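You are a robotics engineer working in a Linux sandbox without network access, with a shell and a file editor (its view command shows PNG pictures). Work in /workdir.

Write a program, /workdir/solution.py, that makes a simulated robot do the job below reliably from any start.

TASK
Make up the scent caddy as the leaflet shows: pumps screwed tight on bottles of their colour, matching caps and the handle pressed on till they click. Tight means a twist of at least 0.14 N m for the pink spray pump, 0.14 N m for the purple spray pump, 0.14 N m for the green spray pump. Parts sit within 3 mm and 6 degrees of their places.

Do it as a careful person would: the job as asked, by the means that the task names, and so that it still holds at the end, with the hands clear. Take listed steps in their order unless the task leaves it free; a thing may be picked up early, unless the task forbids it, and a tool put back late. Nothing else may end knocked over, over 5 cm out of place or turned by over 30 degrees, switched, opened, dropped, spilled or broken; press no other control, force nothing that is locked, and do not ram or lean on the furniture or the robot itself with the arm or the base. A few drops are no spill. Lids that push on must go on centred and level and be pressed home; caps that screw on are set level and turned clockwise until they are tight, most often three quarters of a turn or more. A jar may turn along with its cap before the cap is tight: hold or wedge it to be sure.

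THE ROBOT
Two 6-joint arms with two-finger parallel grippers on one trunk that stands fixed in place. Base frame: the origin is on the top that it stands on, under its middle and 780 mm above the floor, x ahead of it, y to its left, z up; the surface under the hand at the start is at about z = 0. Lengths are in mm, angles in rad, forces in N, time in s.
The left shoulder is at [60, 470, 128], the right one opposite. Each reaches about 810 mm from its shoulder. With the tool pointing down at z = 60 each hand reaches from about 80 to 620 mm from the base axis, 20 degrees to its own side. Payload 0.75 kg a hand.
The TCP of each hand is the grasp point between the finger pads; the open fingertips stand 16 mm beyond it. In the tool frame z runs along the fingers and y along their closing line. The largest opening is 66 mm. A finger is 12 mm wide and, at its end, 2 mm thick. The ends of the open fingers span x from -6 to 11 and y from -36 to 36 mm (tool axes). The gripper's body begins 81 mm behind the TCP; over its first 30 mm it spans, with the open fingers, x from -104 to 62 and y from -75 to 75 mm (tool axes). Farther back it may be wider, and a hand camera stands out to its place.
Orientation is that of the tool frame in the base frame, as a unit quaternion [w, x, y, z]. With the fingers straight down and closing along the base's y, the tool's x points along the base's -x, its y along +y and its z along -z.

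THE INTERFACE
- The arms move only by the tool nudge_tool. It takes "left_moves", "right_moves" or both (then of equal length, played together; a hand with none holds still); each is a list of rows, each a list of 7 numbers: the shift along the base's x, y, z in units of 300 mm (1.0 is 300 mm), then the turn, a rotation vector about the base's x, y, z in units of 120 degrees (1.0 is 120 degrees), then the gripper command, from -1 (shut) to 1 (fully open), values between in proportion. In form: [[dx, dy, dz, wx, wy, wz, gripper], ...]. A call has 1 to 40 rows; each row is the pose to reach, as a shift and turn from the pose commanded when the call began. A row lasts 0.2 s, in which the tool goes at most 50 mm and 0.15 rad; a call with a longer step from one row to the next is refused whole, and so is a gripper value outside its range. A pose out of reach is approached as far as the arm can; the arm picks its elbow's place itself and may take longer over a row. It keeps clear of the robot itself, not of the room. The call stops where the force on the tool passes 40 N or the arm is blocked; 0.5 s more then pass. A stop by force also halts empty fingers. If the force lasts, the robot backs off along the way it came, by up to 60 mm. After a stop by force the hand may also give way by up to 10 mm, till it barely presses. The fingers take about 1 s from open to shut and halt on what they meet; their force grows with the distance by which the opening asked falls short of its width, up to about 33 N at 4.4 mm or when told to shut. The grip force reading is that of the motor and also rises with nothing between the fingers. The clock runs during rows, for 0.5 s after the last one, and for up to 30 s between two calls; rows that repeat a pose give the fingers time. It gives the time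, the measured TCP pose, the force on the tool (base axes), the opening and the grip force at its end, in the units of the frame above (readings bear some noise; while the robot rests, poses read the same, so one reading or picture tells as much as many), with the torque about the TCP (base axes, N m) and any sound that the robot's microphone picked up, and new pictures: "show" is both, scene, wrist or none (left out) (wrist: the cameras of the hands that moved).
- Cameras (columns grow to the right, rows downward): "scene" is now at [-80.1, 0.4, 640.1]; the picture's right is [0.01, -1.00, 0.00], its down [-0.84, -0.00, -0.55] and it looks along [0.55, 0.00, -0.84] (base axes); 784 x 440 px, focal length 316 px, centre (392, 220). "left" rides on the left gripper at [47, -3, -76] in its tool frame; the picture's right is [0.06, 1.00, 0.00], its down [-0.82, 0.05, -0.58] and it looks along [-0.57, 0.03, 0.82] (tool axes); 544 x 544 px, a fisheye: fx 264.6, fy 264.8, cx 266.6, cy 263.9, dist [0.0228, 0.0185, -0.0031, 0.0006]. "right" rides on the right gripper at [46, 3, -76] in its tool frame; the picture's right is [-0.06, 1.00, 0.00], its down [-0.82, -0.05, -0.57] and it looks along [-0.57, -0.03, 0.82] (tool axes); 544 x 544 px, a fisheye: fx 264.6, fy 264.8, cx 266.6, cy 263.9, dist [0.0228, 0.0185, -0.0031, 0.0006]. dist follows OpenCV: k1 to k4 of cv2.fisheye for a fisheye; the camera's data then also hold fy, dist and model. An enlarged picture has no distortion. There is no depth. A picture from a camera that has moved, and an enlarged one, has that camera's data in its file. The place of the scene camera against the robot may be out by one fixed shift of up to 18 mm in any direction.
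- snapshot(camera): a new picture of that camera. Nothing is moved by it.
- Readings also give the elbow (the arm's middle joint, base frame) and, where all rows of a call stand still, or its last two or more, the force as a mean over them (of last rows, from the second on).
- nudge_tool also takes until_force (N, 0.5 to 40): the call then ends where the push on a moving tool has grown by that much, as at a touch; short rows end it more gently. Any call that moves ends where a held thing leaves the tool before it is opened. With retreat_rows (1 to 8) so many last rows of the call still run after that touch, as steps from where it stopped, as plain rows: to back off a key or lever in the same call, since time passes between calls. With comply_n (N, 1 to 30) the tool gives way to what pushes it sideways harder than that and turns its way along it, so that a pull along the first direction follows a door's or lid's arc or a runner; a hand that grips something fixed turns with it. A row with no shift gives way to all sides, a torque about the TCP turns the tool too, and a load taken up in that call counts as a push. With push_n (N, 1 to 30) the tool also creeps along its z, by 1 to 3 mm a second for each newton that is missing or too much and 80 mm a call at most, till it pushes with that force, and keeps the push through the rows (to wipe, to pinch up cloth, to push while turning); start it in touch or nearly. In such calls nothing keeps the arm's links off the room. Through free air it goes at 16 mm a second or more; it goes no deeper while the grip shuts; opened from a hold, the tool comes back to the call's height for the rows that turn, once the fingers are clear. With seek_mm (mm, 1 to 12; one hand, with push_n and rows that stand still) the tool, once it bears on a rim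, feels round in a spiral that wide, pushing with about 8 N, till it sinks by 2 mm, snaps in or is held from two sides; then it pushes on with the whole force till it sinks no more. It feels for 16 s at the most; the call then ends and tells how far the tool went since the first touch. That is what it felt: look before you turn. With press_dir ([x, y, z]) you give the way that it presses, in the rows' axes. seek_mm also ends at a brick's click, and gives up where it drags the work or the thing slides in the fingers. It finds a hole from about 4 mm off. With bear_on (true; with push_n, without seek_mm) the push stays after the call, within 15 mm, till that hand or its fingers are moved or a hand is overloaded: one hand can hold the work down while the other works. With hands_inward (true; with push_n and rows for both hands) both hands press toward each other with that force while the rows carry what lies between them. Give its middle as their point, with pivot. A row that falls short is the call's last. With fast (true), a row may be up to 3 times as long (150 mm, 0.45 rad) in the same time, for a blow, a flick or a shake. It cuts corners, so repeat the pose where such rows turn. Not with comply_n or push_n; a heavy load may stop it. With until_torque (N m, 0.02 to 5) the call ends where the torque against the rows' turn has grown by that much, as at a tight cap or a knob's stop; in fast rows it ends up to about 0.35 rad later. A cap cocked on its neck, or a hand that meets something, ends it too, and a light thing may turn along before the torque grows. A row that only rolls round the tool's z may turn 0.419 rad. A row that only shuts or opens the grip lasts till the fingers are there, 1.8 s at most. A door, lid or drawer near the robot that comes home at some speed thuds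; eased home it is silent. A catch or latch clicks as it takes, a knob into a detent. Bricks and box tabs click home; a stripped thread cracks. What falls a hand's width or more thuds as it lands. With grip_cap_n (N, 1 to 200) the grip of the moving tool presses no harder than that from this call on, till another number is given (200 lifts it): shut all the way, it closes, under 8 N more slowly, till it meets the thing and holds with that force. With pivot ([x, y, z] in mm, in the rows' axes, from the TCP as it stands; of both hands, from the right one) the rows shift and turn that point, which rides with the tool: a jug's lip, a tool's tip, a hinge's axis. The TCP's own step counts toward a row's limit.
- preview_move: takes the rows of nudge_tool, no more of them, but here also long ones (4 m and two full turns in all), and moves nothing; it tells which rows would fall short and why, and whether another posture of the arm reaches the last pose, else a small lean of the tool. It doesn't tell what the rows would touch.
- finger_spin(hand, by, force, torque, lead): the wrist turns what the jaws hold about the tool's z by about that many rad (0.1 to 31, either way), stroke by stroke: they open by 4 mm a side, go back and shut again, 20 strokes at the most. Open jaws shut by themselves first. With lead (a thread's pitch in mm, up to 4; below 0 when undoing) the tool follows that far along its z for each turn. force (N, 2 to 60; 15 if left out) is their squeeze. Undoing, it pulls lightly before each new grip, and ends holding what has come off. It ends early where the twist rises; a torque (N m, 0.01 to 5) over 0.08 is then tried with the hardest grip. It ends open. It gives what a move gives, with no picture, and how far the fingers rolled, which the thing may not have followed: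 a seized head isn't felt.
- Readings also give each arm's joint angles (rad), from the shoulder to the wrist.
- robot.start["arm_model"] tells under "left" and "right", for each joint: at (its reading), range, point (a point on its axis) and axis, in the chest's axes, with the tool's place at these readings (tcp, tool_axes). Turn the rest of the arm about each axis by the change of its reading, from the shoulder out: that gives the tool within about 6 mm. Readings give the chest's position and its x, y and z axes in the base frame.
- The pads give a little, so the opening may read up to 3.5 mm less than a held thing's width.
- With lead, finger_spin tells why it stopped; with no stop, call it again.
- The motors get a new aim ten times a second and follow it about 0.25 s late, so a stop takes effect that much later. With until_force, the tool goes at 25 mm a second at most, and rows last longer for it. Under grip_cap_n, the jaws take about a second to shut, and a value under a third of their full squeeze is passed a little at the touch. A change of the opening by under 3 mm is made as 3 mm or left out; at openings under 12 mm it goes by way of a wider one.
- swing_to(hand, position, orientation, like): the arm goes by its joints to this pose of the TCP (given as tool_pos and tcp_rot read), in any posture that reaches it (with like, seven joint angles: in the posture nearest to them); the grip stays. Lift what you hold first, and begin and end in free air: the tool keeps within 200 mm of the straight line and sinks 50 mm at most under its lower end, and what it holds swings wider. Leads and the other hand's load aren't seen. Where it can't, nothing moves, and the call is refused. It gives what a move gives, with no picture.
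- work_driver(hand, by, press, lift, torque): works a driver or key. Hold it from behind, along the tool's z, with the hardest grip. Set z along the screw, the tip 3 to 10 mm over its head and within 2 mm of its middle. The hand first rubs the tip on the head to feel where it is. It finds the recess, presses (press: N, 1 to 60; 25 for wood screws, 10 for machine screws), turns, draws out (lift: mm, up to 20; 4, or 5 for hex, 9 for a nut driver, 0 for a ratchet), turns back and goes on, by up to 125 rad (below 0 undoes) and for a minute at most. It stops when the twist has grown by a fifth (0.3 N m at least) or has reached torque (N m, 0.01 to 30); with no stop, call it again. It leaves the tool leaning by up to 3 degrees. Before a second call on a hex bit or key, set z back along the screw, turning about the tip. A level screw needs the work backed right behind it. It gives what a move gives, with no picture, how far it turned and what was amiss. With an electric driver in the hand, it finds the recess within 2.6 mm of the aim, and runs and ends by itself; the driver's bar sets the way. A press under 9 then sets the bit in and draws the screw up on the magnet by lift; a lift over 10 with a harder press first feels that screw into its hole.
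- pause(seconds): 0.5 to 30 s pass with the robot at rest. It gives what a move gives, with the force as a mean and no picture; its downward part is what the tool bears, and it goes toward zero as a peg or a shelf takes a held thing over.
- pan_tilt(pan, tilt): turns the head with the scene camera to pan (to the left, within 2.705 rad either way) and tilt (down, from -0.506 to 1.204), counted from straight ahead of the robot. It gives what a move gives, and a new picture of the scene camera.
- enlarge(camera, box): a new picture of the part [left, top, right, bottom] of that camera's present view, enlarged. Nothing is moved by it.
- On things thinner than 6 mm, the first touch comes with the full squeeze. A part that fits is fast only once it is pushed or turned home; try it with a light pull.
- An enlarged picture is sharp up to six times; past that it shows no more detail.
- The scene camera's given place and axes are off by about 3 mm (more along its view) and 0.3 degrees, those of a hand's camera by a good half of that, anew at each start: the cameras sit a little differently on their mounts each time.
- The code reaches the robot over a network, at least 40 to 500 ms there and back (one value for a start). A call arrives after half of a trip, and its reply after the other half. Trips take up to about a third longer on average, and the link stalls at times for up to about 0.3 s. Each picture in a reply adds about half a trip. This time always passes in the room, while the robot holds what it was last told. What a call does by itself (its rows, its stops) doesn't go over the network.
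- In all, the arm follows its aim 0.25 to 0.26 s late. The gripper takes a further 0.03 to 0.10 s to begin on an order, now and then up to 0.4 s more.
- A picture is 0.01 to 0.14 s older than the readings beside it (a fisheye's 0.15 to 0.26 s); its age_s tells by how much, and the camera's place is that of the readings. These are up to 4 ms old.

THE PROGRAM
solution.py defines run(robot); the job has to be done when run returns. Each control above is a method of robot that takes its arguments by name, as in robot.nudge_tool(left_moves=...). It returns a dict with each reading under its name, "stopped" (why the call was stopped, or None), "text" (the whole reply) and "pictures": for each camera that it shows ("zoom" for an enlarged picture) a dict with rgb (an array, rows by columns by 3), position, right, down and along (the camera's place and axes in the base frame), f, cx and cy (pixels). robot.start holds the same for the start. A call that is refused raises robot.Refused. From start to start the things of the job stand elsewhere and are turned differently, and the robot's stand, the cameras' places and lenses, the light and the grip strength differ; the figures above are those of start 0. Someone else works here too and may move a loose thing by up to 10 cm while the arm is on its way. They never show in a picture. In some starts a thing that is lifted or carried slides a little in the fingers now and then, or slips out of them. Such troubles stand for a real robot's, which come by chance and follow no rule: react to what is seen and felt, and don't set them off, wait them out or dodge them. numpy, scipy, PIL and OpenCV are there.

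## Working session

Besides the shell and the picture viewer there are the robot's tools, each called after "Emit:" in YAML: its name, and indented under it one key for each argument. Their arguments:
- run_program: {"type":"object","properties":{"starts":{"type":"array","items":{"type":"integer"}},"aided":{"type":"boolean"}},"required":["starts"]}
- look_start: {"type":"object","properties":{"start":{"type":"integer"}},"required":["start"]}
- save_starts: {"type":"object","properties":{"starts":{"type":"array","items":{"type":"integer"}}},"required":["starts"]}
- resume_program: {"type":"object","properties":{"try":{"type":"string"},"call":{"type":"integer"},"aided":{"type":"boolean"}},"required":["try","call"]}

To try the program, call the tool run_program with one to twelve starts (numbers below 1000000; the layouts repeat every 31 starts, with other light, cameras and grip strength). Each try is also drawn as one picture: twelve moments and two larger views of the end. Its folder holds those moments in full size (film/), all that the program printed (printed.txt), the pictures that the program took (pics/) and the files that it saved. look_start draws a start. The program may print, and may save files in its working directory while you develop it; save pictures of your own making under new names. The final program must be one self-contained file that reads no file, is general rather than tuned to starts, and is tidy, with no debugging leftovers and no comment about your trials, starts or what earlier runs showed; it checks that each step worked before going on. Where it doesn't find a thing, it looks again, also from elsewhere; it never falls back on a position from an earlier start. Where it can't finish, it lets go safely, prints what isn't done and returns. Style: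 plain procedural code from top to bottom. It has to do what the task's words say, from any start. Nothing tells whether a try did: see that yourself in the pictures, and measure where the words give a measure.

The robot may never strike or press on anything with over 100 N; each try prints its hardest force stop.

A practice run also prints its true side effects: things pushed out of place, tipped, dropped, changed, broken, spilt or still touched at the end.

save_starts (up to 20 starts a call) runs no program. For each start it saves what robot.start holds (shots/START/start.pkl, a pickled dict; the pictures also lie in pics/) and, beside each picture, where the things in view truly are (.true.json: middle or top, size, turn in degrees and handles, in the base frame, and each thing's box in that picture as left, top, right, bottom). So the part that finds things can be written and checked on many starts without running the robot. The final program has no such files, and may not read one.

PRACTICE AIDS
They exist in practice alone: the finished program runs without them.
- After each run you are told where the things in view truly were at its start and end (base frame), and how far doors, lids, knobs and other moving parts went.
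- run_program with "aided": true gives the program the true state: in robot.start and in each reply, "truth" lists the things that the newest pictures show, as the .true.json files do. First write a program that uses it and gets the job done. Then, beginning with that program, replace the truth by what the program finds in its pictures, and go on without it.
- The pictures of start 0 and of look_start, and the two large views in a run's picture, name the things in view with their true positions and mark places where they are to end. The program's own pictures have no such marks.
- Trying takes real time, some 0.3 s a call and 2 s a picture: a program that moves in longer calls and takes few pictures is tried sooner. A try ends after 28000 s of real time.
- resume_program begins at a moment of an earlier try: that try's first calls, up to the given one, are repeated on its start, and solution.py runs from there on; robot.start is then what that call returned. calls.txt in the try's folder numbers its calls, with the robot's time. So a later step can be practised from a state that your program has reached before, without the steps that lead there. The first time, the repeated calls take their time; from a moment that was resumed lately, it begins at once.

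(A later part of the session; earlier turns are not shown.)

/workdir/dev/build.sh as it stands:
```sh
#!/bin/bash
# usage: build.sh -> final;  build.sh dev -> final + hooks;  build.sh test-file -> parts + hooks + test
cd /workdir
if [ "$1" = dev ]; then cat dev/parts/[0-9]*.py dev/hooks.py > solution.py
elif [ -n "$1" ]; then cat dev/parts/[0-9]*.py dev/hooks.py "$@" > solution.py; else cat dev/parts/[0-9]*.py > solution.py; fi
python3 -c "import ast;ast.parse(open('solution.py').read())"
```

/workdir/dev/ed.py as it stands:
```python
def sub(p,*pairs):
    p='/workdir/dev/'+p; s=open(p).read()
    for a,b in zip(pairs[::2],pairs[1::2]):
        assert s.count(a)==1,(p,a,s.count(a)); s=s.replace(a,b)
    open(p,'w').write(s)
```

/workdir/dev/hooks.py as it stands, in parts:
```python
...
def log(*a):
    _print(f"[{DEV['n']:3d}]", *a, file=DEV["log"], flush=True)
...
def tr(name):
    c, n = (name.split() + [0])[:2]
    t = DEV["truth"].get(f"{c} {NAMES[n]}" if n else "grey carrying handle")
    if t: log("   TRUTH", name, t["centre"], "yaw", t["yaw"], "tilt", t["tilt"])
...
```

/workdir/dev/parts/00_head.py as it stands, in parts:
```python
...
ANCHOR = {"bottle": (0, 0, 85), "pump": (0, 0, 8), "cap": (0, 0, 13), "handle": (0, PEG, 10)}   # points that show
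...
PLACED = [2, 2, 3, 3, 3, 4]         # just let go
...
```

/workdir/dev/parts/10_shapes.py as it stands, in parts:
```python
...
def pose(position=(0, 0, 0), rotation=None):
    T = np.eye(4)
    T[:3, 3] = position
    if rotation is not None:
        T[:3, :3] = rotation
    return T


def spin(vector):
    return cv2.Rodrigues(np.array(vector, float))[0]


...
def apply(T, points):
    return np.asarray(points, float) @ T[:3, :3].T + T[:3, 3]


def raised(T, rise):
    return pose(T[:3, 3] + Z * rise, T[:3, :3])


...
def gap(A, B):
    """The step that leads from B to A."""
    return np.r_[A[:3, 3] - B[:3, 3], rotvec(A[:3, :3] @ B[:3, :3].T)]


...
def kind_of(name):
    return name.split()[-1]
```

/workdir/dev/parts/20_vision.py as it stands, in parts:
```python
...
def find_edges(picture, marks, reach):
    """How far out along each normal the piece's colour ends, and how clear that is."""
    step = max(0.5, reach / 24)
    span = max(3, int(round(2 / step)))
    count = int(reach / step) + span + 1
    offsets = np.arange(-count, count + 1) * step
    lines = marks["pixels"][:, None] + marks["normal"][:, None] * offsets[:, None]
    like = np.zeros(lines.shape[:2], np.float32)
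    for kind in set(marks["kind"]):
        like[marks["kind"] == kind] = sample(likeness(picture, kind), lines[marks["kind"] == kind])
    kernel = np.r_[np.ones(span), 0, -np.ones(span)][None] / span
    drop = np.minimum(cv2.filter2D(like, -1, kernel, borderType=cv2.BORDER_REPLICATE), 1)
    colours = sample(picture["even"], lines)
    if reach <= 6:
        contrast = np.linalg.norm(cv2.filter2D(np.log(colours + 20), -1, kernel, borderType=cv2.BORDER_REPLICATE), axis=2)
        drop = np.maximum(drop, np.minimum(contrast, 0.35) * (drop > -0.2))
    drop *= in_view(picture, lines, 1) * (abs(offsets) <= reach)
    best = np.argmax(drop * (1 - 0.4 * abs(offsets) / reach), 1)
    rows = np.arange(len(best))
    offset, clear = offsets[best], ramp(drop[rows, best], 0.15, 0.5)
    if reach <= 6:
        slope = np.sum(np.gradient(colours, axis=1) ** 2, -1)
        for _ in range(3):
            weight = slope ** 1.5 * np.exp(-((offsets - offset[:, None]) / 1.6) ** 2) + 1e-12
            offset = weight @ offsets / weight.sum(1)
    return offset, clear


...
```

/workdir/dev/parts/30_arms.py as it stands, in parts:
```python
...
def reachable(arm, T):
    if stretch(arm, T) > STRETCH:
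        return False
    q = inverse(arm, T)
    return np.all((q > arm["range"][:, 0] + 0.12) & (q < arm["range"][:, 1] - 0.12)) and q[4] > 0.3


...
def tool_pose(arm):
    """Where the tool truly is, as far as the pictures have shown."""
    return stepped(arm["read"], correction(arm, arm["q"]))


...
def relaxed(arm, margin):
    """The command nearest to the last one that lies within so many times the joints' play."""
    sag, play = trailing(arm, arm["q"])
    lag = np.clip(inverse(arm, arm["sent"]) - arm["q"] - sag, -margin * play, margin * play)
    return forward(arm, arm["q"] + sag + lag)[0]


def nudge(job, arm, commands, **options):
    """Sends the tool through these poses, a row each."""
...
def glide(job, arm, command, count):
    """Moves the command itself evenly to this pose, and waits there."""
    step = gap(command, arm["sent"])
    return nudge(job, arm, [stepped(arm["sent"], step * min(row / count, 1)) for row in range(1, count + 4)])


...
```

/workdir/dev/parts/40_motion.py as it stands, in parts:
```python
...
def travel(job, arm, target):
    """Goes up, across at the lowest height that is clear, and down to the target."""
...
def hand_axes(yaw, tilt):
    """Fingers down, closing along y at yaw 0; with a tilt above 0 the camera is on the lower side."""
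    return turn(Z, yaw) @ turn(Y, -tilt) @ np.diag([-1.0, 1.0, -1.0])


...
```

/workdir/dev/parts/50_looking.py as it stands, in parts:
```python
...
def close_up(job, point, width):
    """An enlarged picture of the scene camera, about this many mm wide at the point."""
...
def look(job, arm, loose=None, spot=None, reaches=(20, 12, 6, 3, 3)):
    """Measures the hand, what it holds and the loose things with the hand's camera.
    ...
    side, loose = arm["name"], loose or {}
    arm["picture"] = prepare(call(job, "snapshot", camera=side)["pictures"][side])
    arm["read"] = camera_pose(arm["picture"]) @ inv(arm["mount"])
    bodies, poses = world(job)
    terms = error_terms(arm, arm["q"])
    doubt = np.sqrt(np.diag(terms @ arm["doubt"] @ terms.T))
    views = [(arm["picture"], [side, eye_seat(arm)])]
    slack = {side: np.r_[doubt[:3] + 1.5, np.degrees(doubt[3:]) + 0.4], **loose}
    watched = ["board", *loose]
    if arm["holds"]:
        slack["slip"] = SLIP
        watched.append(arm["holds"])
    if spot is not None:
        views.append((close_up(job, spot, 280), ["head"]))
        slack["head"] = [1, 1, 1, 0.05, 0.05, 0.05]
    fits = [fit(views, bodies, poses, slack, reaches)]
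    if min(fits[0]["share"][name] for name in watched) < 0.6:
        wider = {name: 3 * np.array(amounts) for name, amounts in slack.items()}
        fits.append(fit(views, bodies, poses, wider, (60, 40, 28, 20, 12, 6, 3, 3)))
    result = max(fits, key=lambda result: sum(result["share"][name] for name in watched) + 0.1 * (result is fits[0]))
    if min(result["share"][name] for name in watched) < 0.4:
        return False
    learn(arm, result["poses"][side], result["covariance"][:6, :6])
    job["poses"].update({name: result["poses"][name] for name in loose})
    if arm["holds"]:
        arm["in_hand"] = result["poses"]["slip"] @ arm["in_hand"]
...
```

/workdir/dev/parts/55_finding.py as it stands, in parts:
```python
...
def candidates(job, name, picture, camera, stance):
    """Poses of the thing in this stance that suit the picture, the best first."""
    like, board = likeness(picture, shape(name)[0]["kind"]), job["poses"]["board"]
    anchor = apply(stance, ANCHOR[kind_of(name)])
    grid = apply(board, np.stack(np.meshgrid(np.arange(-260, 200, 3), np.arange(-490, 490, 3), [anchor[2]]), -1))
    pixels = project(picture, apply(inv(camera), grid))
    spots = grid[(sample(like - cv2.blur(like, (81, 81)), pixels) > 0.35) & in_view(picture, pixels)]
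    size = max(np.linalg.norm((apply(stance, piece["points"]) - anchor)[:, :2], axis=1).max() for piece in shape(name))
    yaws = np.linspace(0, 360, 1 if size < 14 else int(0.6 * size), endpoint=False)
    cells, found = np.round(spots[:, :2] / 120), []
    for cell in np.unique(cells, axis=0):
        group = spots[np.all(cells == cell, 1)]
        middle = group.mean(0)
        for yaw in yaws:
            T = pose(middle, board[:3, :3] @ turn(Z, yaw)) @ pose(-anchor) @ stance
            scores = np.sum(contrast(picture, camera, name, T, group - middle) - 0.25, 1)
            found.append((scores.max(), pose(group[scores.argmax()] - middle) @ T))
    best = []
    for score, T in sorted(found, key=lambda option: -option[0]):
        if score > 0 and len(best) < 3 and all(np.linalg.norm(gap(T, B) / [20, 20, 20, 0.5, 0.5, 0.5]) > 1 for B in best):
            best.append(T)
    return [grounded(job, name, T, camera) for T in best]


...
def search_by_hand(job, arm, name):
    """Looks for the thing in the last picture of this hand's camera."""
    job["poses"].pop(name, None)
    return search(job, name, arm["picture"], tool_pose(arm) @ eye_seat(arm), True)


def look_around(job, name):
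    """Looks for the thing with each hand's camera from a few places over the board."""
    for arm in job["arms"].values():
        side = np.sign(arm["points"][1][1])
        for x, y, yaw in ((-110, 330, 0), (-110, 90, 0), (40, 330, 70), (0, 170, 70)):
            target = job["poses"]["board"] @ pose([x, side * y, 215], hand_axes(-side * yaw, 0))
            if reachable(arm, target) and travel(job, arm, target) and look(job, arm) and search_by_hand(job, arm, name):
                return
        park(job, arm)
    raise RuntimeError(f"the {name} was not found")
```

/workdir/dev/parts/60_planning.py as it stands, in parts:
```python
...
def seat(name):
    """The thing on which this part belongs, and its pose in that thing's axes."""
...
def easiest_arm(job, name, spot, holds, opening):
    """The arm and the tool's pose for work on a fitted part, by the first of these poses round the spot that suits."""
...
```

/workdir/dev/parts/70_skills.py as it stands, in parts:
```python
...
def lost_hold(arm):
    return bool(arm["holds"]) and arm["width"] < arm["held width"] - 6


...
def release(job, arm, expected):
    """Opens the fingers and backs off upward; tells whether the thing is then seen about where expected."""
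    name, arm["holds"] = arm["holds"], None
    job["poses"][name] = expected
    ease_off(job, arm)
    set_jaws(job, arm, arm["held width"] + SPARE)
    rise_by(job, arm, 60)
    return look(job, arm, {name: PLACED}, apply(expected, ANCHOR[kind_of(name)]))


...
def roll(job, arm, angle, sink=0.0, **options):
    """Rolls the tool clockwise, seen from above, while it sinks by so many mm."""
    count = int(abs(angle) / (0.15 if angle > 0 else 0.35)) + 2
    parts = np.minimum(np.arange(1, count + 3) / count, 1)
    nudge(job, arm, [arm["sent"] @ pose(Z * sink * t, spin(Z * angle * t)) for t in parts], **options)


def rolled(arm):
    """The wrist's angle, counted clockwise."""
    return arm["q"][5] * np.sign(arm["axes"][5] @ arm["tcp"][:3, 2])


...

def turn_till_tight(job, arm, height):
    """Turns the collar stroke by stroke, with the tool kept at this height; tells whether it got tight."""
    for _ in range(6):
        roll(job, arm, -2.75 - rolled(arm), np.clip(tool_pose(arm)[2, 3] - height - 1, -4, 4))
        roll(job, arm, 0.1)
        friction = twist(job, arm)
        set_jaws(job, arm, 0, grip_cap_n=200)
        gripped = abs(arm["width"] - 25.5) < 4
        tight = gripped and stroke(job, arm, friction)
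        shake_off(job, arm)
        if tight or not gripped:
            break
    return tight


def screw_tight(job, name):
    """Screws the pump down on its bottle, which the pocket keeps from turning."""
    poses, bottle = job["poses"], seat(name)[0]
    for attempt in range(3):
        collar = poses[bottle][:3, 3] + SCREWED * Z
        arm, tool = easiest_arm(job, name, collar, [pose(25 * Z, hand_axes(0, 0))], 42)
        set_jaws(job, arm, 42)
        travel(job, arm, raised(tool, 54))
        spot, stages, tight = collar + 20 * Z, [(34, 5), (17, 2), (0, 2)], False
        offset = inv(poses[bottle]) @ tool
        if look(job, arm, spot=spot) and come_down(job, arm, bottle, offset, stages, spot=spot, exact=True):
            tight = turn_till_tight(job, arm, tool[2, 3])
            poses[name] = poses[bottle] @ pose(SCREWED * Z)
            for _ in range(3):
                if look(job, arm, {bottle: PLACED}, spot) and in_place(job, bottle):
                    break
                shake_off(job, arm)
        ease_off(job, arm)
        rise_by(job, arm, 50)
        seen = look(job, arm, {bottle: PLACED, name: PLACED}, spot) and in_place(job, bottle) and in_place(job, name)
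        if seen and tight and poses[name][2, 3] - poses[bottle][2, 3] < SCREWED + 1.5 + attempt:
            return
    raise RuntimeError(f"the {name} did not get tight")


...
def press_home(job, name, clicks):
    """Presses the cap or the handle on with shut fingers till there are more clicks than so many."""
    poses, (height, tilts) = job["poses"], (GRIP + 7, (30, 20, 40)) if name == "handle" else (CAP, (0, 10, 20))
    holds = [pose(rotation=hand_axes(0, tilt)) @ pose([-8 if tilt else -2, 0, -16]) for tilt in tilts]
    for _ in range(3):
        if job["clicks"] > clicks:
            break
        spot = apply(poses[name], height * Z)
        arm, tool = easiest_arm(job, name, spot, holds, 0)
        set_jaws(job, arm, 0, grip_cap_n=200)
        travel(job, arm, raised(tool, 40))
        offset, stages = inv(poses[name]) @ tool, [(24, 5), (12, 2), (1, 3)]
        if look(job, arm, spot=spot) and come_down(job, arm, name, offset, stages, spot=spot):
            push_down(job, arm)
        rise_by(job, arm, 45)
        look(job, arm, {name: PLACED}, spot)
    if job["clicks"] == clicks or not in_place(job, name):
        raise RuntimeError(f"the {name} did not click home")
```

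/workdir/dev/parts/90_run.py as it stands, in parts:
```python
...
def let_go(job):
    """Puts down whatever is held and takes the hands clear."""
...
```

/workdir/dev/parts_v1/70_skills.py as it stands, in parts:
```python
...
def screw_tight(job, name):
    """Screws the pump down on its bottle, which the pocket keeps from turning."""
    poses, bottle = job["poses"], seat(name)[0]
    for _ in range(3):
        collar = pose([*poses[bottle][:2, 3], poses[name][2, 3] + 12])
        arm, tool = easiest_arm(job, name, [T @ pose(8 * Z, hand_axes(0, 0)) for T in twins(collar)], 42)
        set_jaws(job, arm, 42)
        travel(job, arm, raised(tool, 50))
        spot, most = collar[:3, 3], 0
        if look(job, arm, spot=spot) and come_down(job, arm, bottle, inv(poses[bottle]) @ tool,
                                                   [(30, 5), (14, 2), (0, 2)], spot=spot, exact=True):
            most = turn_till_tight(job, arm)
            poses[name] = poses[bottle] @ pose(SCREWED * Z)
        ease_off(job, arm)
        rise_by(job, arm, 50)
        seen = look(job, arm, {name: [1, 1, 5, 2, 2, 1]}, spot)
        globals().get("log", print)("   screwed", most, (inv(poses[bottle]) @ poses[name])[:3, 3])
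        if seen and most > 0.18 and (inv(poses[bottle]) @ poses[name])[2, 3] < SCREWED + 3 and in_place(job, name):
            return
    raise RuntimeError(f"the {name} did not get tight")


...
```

```bash
cd /workdir && python3 - <<'EOF'
import sys; sys.path.insert(0,'/workdir/dev')
from ed import sub
sub('parts/70_skills.py','''    nudge(job, arm, [arm["sent"] @ pose(Z * sink * t, spin(Z * angle * t)) for t in parts], **options)
''','''    if nudge(job, arm, [arm["sent"] @ pose(Z * sink * t, spin(Z * angle * t)) for t in parts], **options)["stopped"]:
        glide(job, arm, relaxed(arm, 0), 2)


def level(job, arm, height):
    """Brings the tool back to this height, where rolling has let it sink or climb."""
    for _ in range(4):
        off = tool_pose(arm)[2, 3] - height
        if abs(off) > 3:
            glide(job, arm, raised(arm["sent"], -np.clip(off, -6, 6)), 2)
''','''def turn_till_tight(job, arm, height):
    """Turns the collar stroke by stroke, with the tool kept at this height; tells whether it got tight."""
    for _ in range(6):
        roll(job, arm, -2.75 - rolled(arm), np.clip(tool_pose(arm)[2, 3] - height - 1, -4, 4))
''','''def turn_till_tight(job, arm, heights):
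    """Turns the collar stroke by stroke, with the tool at these heights; tells whether it got tight."""
    for height in heights:
        roll(job, arm, -2.75 - rolled(arm), np.clip(tool_pose(arm)[2, 3] - height - 1, -4, 4))
        level(job, arm, height)
''','''        arm, tool = easiest_arm(job, name, collar, [pose(25 * Z, hand_axes(0, 0))], 42)
''','''        rises = np.maximum(poses[name][2, 3] - collar[2] + 22 - 2 * np.arange(6), 25)
        arm, tool = easiest_arm(job, name, collar, [pose(rises[0] * Z, hand_axes(0, 0))], 42)
''','raised(tool, 54))','raised(tool, 50))','[(34, 5), (17, 2), (0, 2)], False','[(30, 5), (14, 2), (0, 2.5)], False',
'offset, stages, spot=spot, exact=True):\n            tight = turn_till_tight(job, arm, tool[2, 3])','offset, stages, spot=spot):\n            tight = turn_till_tight(job, arm, collar[2] + rises)',
'''    name, arm["holds"] = arm["holds"], None
    job["poses"][name] = expected
''','''    name, lost, poses = arm["holds"], lost_hold(arm), job["poses"]
    poses[name], arm["holds"] = expected, None
''','''    return look(job, arm, {name: PLACED}, apply(expected, ANCHOR[kind_of(name)]))
''','''    seen = look(job, arm, {name: PLACED}, apply(expected, ANCHOR[kind_of(name)]))
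    if lost and not (seen and np.linalg.norm(gap(poses[name], expected)[:3]) < 4):
        del poses[name]
    return seen and name in poses
''')
sub('parts/50_looking.py','''    watched = ["board", *loose]
''','''    watched = list(loose)
''','''    if min(fits[0]["share"][name] for name in watched) < 0.6:
''','''    if fits[0]["points"]["board"] > 100 or not watched:
        watched.append("board")
    if min(fits[0]["share"][name] for name in watched) < 0.6:
''')
sub('parts/20_vision.py','''        contrast = np.linalg.norm(cv2.filter2D(np.log(colours + 20), -1, kernel, borderType=cv2.BORDER_REPLICATE), axis=2)
        drop = np.maximum(drop, np.minimum(contrast, 0.35) * (drop > -0.2))
''','''        change = cv2.filter2D(np.log(colours + 20), -1, kernel, borderType=cv2.BORDER_REPLICATE)
        drop = np.maximum(drop, np.minimum(np.linalg.norm(change, axis=2), 0.35) * (drop > -0.2))
''')
sub('parts/55_finding.py','''        if score > 0 and len(best) < 3 and all(np.linalg.norm(gap(T, B) / [20, 20, 20, 0.5, 0.5, 0.5]) > 1 for B in best):
            best.append(T)
''','''        apart = all(np.linalg.norm(gap(T, other) / [20, 20, 20, 0.5, 0.5, 0.5]) > 1 for other in best)
        if score > 0 and len(best) < 3 and apart:
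            best.append(T)
''','''            if reachable(arm, target) and travel(job, arm, target) and look(job, arm) and search_by_hand(job, arm, name):
''','''            there = reachable(arm, target) and travel(job, arm, target)
            if there and look(job, arm) and search_by_hand(job, arm, name):
''')
EOF
cat > dev/z1.py <<'EOF'

# ---- injected drops: each part slips out once, somewhere on its way; no screwing or pressing
RNG = np.random.default_rng(int(abs(time.time() * 1000)) % 100000)
DROP = {"done": set(), "when": {}}
_call2 = call
def call(job, control, **arguments):
    side = "left" if "left_moves" in arguments else "right"
    arm, rows = job["arms"][side], arguments.get(side + "_moves")
    name = arm["holds"]
    if rows and name and name not in DROP["done"] and np.linalg.norm(rows[-1][:3]) > 0.05:
        DROP["when"][name] = DROP["when"].get(name, 2 if RNG.random() < 0.6 else 1) - 1
        if DROP["when"][name] == 0:
            DROP["done"].add(name)
            k = int(RNG.integers(3, len(rows)))
            _call2(job, control, **{side + "_moves": rows[:k]})
            g = min((arm["width"] + 10) / 33 - 1, 1)
            _call2(job, control, **{side + "_moves": [[0] * 6 + [g]] * 4})
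            _call2(job, control, **{side + "_moves": [[0, 0, 0.1, 0, 0, 0, g]] * 3})
            reply = dict(_call2(job, control, **{side + "_moves": [[0] * 6 + [-1]] * 8}))
            reply["stopped"] = "left"; log("PRINT DROPPED", name, "at", tool_pose(arm)[:3, 3] - 30 * Z)
            return reply
    return _call2(job, control, **arguments)
def screw_tight(job, name): pass
def press_home(job, name, clicks): pass
_bring = bring
def bring(job, name):
    if seat(name)[0] != "board" and seat(name)[0] not in job["fitted"]: return
    try: _bring(job, name)
    except RuntimeError as e:
        log("PRINT FAILED", e); let_go(job); close_up(job, apply(job["poses"]["board"], 40 * Z), 1100); tr(name)
EOF
dev/build.sh dev/z1.py
```

```text
(no output)
```

Emit:
run_program:
  starts: [4,6,8]
  aided: true

```text
start 4: the program ran to its end; ended at 567 s after 257 calls; force stops 0; side effects: shop keys was pushed out of place; picture: runs/027_start4/film.png
truly, at the start (base frame, mm): pink scent bottle middle [305.0, 225.0, 57.0], turned -90.0 degrees; purple scent bottle middle [305.0, 150.0, 57.0], turned -90.0 degrees; green scent bottle middle [305.0, 300.0, 57.0], turned -90.0 degrees; pink spray pump middle [385.0, -327.0, 71.0], turned -90.0 degrees; purple spray pump middle [385.0, -265.0, 71.0], turned -90.0 degrees; green spray pump middle [385.0, -203.0, 71.0], turned -90.0 degrees; pink dust cap middle [290.0, -327.0, 22.0], turned -90.0 degrees; purple dust cap middle [288.0, -405.0, 13.0], turned 56.0 degrees; green dust cap middle [290.0, -203.0, 22.0], turned -90.0 degrees; grey carrying handle middle [420.0, 225.0, 84.0], turned -90.0 degrees; white bottle holder middle [335.0, -20.0, 31.0], turned -90.0 degrees; scent sprayer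 board middle [345.0, -20.0, 43.0], turned -90.0 degrees; spray head middle [624.0, -415.0, 111.0], turned 152.0 degrees; bunch of keys middle [207.0, -444.0, 4.0], turned -90.0 degrees; heat dial middle [674.0, -214.0, 101.0], turned to 0.0 degrees (shut 0.0, open 270.0); right brass key middle [231.0, -481.0, 2.0], turned to -60.0 degrees (shut -60.0, open 60.0)
truly, at the end (base frame, mm): pink scent bottle middle [242.0, 117.0, 57.0], turned -29.0 degrees; purple scent bottle middle [328.0, -69.0, 61.0], turned 91.0 degrees; green scent bottle middle [356.0, 240.0, 26.0], turned -88.0 degrees; pink spray pump middle [381.0, -392.0, 71.0], turned -89.0 degrees; purple spray pump middle [381.0, -330.0, 71.0], turned -89.0 degrees; green spray pump middle [380.0, -268.0, 71.0], turned -89.0 degrees; pink dust cap middle [287.0, -393.0, 22.0], turned -90.0 degrees; purple dust cap middle [287.0, -468.0, 13.0], turned 68.0 degrees; green dust cap middle [286.0, -269.0, 22.0], turned -90.0 degrees; grey carrying handle middle [557.0, 304.0, 13.0], turned 43.0 degrees; bunch of keys middle [197.0, -470.0, 4.0], turned -59.0 degrees; right brass key middle [238.0, -488.0, 2.0], turned to -50.9 degrees (shut -60.0, open 60.0); left brass key middle [204.0, -495.0, 2.0], turned to -60.0 degrees (shut -60.0, open 60.0); folded blue jersey middle [405.0, -648.0, 93.0], turned -91.0 degrees; folded brown cloth middle [427.0, -675.0, 119.0], its own corners [[293.0, -564.0, 117.0], [295.0, -570.0, 119.0], [299.0, -571.0, 121.0], [306.0, -567.0, 122.0]], 27% lying open; folded teal batik headscarf middle [429.0, -684.0, 126.0], its own corners [[308.0, -580.0, 125.0], [309.0, -586.0, 126.0], [314.0, -586.0, 128.0], [320.0, -583.0, 129.0]], 27% lying open
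truly, parts that move: heat dial turns from 0 (shut) to 270 (open) degrees: 0 at the start, 0 to 0 on the way, 0 at the end; right brass key turns from -60 (shut) to 60 (open) degrees: -60 at the start, -60 to -50.9 on the way, -50.9 at the end; left brass key turns from -60 (shut) to 60 (open) degrees: -60 at the start, -60 to -60 on the way, -60 at the end

start 6: the program ran to its end; ended at 906 s after 577 calls; force stops 0; side effects: none; picture: runs/027_start6/film.png
truly, at the start (base frame, mm): pink scent bottle middle [305.0, 225.0, 57.0], turned -90.0 degrees; purple scent bottle middle [305.0, 150.0, 57.0], turned -90.0 degrees; green scent bottle middle [305.0, 300.0, 57.0], turned -90.0 degrees; pink spray pump middle [385.0, -327.0, 71.0], turned -90.0 degrees; purple spray pump middle [385.0, -265.0, 71.0], turned -90.0 degrees; green spray pump middle [385.0, -203.0, 71.0], turned -90.0 degrees; pink dust cap middle [290.0, -327.0, 22.0], turned -90.0 degrees; purple dust cap middle [261.0, -417.0, 13.0], turned 10.0 degrees; green dust cap middle [290.0, -203.0, 22.0], turned -90.0 degrees; grey carrying handle middle [420.0, 225.0, 84.0], turned -90.0 degrees; white bottle holder middle [335.0, -20.0, 31.0], turned -90.0 degrees; scent sprayer board middle [345.0, -20.0, 43.0], turned -90.0 degrees; leaflet middle [630.0, 150.0, 133.0], turned -90.0 degrees; bunch of keys middle [208.0, -444.0, 4.0], turned -90.0 degrees; spray head middle [624.0, -415.0, 111.0], turned 152.0 degrees; right brass key middle [231.0, -481.0, 2.0], turned to -60.0 degrees (shut -60.0, open 60.0)
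truly, at the end (base frame, mm): pink scent bottle middle [249.0, 31.0, 26.0], turned -34.0 degrees; purple scent bottle middle [336.0, -20.0, 61.0], turned -90.0 degrees; green scent bottle middle [335.0, -82.0, 61.0], turned -90.0 degrees; pink spray pump middle [385.0, -327.0, 71.0], turned -90.0 degrees; purple spray pump middle [336.0, -20.0, 89.0], turned -108.0 degrees; green spray pump middle [335.0, -82.0, 89.0], turned -113.0 degrees; pink dust cap middle [290.0, -327.0, 22.0], turned -90.0 degrees; purple dust cap middle [336.0, -20.0, 135.0], turned 138.0 degrees; green dust cap middle [290.0, -131.0, 21.0], turned -105.0 degrees; grey carrying handle middle [336.0, -20.0, 115.0], turned -90.0 degrees; bunch of keys middle [208.0, -444.0, 4.0], turned -90.0 degrees; left brass key middle [200.0, -468.0, 2.0], turned to -60.0 degrees (shut -60.0, open 60.0); right brass key middle [231.0, -481.0, 2.0], turned to -60.0 degrees (shut -60.0, open 60.0); folded blue jersey middle [405.0, -648.0, 93.0], turned -91.0 degrees; folded brown cloth middle [427.0, -675.0, 119.0], its own corners [[293.0, -564.0, 117.0], [295.0, -570.0, 119.0], [299.0, -571.0, 121.0], [306.0, -567.0, 122.0]], 27% lying open; folded teal batik headscarf middle [429.0, -684.0, 126.0], its own corners [[309.0, -580.0, 125.0], [310.0, -586.0, 126.0], [314.0, -586.0, 128.0], [320.0, -583.0, 129.0]], 27% lying open
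truly, parts that move: right brass key turns from -60 (shut) to 60 (open) degrees: -60 at the start, -60 to -60 on the way, -60 at the end; left brass key turns from -60 (shut) to 60 (open) degrees: -60 at the start, -60 to -60 on the way, -60 at the end; heat dial turns from 0 (shut) to 270 (open) degrees: 0 at the start, 0 to 0 on the way, 0 at the end

start 8: the program ran to its end; ended at 730 s after 410 calls; force stops 0; side effects: none; picture: runs/027_start8/film.png
truly, at the start (base frame, mm): pink scent bottle middle [305.0, 225.0, 57.0], turned -90.0 degrees; purple scent bottle middle [305.0, 150.0, 57.0], turned -90.0 degrees; green scent bottle middle [305.0, 300.0, 57.0], turned -90.0 degrees; pink spray pump middle [385.0, -327.0, 71.0], turned -90.0 degrees; purple spray pump middle [385.0, -265.0, 71.0], turned -90.0 degrees; green spray pump middle [385.0, -203.0, 71.0], turned -90.0 degrees; pink dust cap middle [290.0, -327.0, 22.0], turned -90.0 degrees; purple dust cap middle [309.0, -413.0, 13.0], turned 130.0 degrees; green dust cap middle [290.0, -203.0, 22.0], turned -90.0 degrees; grey carrying handle middle [420.0, 225.0, 84.0], turned -90.0 degrees; white bottle holder middle [335.0, -20.0, 31.0], turned -90.0 degrees; scent sprayer board middle [345.0, -20.0, 43.0], turned -90.0 degrees; leaflet middle [630.0, 150.0, 133.0], turned -90.0 degrees; bunch of keys middle [207.0, -444.0, 4.0], turned -90.0 degrees; left brass key middle [200.0, -468.0, 2.0], turned to -60.0 degrees (shut -60.0, open 60.0); heat dial middle [674.0, -214.0, 101.0], turned to 0.0 degrees (shut 0.0, open 270.0)
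truly, at the end (base frame, mm): pink scent bottle middle [335.0, 42.0, 61.0], turned -90.0 degrees; purple scent bottle middle [335.0, -20.0, 61.0], turned -89.0 degrees; green scent bottle middle [335.0, -81.0, 61.0], turned -89.0 degrees; pink spray pump middle [600.0, -250.0, 13.0], turned -105.0 degrees; purple spray pump middle [413.0, -26.0, 23.0], turned 89.0 degrees; green spray pump middle [335.0, -81.0, 89.0], turned -110.0 degrees; pink dust cap middle [290.0, -327.0, 22.0], turned -90.0 degrees; purple dust cap middle [309.0, -413.0, 13.0], turned 130.0 degrees; green dust cap middle [335.0, -81.0, 135.0], turned -46.0 degrees; grey carrying handle middle [445.0, 78.0, 17.0], turned -74.0 degrees; bunch of keys middle [207.0, -444.0, 4.0], turned -90.0 degrees; left brass key middle [200.0, -468.0, 2.0], turned to -60.0 degrees (shut -60.0, open 60.0); right brass key middle [231.0, -481.0, 2.0], turned to -60.0 degrees (shut -60.0, open 60.0); folded blue jersey middle [405.0, -648.0, 93.0], turned -91.0 degrees; folded brown cloth middle [427.0, -675.0, 119.0], its own corners [[293.0, -564.0, 117.0], [295.0, -570.0, 119.0], [299.0, -571.0, 121.0], [306.0, -567.0, 122.0]], 27% lying open; folded teal batik headscarf middle [429.0, -684.0, 126.0], its own corners [[308.0, -580.0, 125.0], [309.0, -586.0, 126.0], [314.0, -586.0, 128.0], [320.0, -583.0, 129.0]], 27% lying open
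truly, parts that move: left brass key turns from -60 (shut) to 60 (open) degrees: -60 at the start, -60 to -60 on the way, -60 at the end; heat dial turns from 0 (shut) to 270 (open) degrees: 0 at the start, 0 to 0 on the way, 0 at the end; right brass key turns from -60 (shut) to 60 (open) degrees: -60 at the start, -60 to -60 on the way, -60 at the end; spray trigger turns from 0 (shut) to 20 (open) degrees: -0 at the start, -0 to -0 on the way, -0 at the end
```

```bash
cd /workdir; for d in runs/027*; do echo == $d; grep -E "PRINT|CRASH|Error|PLAN" $d/log.txt | sed 's/  */ /g; s/PRINT //' | cut -c1-120 | head -60; done
```

```text
== runs/027_start4
[ 23] PLAN green bottle left at [310.2 302.9 8.9] lean 0 tool tilt 33 stop False
[ 40] DROPPED green bottle at [306.9 304.1 194.6]
[ 49] FAILED the green bottle can't be taken as it lies
[ 53] PLAN purple bottle left at [310.4 152.3 8.9] lean 0 tool tilt 20 stop False
[ 70] DROPPED purple bottle at [340. 61.7 141.4]
[ 79] FAILED the purple bottle can't be taken as it lies
[ 83] PLAN pink bottle left at [310.4 227.5 8.9] lean 0 tool tilt 0 stop False
[ 98] DROPPED pink bottle at [311.1 224.8 118.4]
[109] PLAN pink bottle left at [335.1 227.5 25.6] lean 90 tool tilt 45 stop [279.7 232.2 25.8]
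[150] PLAN pink bottle left at [279.9 230.2 24.9] lean 89 tool tilt 44 stop False
[206] FAILED the pink bottle could not be put down
[250] FAILED the handle can't be taken as it lies
[257] Not done: handle
== runs/027_start6
[ 24] PLAN green bottle left at [312. 307.5 8.9] lean 0 tool tilt 33 stop False
[ 41] DROPPED green bottle at [305.6 313.4 248.3]
[ 49] PLAN green bottle left at [306.6 304.9 8.9] lean 0 tool tilt 33 stop False
[ 84] PLAN purple bottle left at [311.9 156.8 8.9] lean 1 tool tilt 20 stop False
[ 99] DROPPED purple bottle at [312.7 156.5 113.4]
[106] PLAN purple bottle left at [312.2 160.4 9.1] lean 1 tool tilt 20 stop False
[141] PLAN pink bottle left at [312. 232.1 8.9] lean 0 tool tilt 0 stop False
[158] DROPPED pink bottle at [339.9 79. 198.2]
[169] FAILED the pink bottle can't be taken as it lies
[173] PLAN purple pump right at [ 391. -258.7 85. ] lean 0 tool tilt 20 stop False
[191] DROPPED purple pump at [ 390.5 -261.8 146.1]
[198] PLAN purple pump right at [ 393.1 -260.6 85. ] lean 1 tool tilt 20 stop False
[297] PLAN green pump right at [ 391.1 -196.6 85. ] lean 0 tool tilt 20 stop False
[312] DROPPED green pump at [ 390.7 -197.1 159.5]
[319] PLAN green pump right at [ 390.7 -197.3 85.2] lean 0 tool tilt 20 stop False
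[363] PLAN purple cap right at [ 266.5 -410.6 0. ] lean 0 tool tilt 33 stop False
[378] DROPPED purple cap at [ 265.5 -403.7 39.5]
[385] PLAN purple cap right at [ 266.6 -407.1 1.3] lean 1 tool tilt 20 stop False
[424] PLAN green cap right at [ 295.9 -196.5 9. ] lean 0 tool tilt 0 stop False
[434] PLAN green cap right at [ 268.2 -117.3 9. ] lean 0 tool tilt 20 stop False
[452] DROPPED green cap at [ 268.1 -112. 76.3]
[460] FAILED the green cap can't be taken as it lies
[464] PLAN handle left at [426.8 232. 9. ] lean 0 tool tilt 33 stop False
[484] DROPPED handle at [364.9 17.6 316.2]
[496] PLAN handle left at [356.7 54.1 17.1] lean 90 tool tilt 0 stop [246.6 300. 17. ]
[531] PLAN handle right at [248.8 296.6 16. ] lean 89 tool tilt 44 stop False
[577] The caddy is made up.
== runs/027_start8
[ 26] PLAN green bottle left at [306.8 305.9 8.9] lean 0 tool tilt 33 stop False
[ 43] DROPPED green bottle at [333.1 -75.9 144.3]
[ 50] PLAN purple bottle left at [306.7 155.5 8.9] lean 0 tool tilt 20 stop False
[ 65] DROPPED purple bottle at [309. 154.4 115.9]
[ 72] PLAN purple bottle left at [308.4 156.9 8.9] lean 1 tool tilt 20 stop False
[111] PLAN pink bottle left at [306.8 230.7 8.9] lean 0 tool tilt 0 stop False
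[128] DROPPED pink bottle at [307.1 229.2 174.1]
[136] PLAN pink bottle left at [305.1 231. 8.9] lean 0 tool tilt 0 stop False
[171] PLAN pink pump right at [ 385.5 -322.1 85. ] lean 0 tool tilt 33 stop False
[188] DROPPED pink pump at [ 417.3 -174.2 246.6]
[215] FAILED the pink pump was not found
[221] PLAN purple pump right at [ 385.6 -260. 85. ] lean 0 tool tilt 20 stop False
[247] DROPPED purple pump at [349.7 -29.5 249.1]
[257] FAILED the purple pump can't be taken as it lies
[263] PLAN green pump right at [ 385.8 -198. 85. ] lean 0 tool tilt 20 stop False
[286] DROPPED green pump at [334.7 -79.3 241.6]
[295] PLAN green cap right at [ 290.6 -197.7 9. ] lean 0 tool tilt 0 stop False
[316] DROPPED green cap at [ 295.8 -195.6 62.2]
[328] PLAN green cap right at [ 282.3 -186.8 9. ] lean 0 tool tilt 0 stop False
[368] PLAN handle left at [421.7 230.5 9. ] lean 0 tool tilt 33 stop False
[388] DROPPED handle at [404.4 108.3 354. ]
[404] FAILED the handle can't be taken as it lies
[410] CRASH Traceback (most recent call last):
KeyError: 'pink pump'
```

```bash
cd /workdir && ls dev dev/parts && wc -l dev/parts/*.py && cat dev/build.sh && ls runs
```

```text
dev:
Q0.pkl
build.sh
cal0.py
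common.py
ed.py
hooks.py
kin0.py
lg
parts
parts_v1
shares
sm
t1.py
t2.py
t3.py
t4.py
t5.py
t6.py
t7.py
t8.py
tw
x1.py
x2.py
x3.py
x4.py
x5.py
xc.py
y0.py
y1.py
z1.py

dev/parts:
00_head.py
10_shapes.py
20_vision.py
30_arms.py
40_motion.py
50_looking.py
55_finding.py
60_planning.py
70_skills.py
90_run.py
   61 dev/parts/00_head.py
  182 dev/parts/10_shapes.py
  240 dev/parts/20_vision.py
  170 dev/parts/30_arms.py
   86 dev/parts/40_motion.py
   61 dev/parts/50_looking.py
  187 dev/parts/55_finding.py
  118 dev/parts/60_planning.py
  288 dev/parts/70_skills.py
   45 dev/parts/90_run.py
 1438 total
#!/bin/bash
# usage: build.sh -> final;  build.sh dev -> final + hooks;  build.sh test-file -> parts + hooks + test
cd /workdir
if [ "$1" = dev ]; then cat dev/parts/[0-9]*.py dev/hooks.py > solution.py
elif [ -n "$1" ]; then cat dev/parts/[0-9]*.py dev/hooks.py "$@" > solution.py; else cat dev/parts/[0-9]*.py > solution.py; fi
python3 -c "import ast;ast.parse(open('solution.py').read())"
002_start1
004_start0
005_start0
006_start0
007_start0
008_start0
009_start0
010_start12
010_start2
011_start0
012_start0
013_start0
014_start0
015_start0
016_start0
017_start0
018_start0
019_start21
019_start3
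019_start9
020_start21
020_start3
021_start3
022_start1
022_start13
022_start14
022_start7
023_start1
024_start1
025_start1
026_start110
026_start146
026_start182
026_start36
026_start77
027_start4
027_start6
027_start8
```

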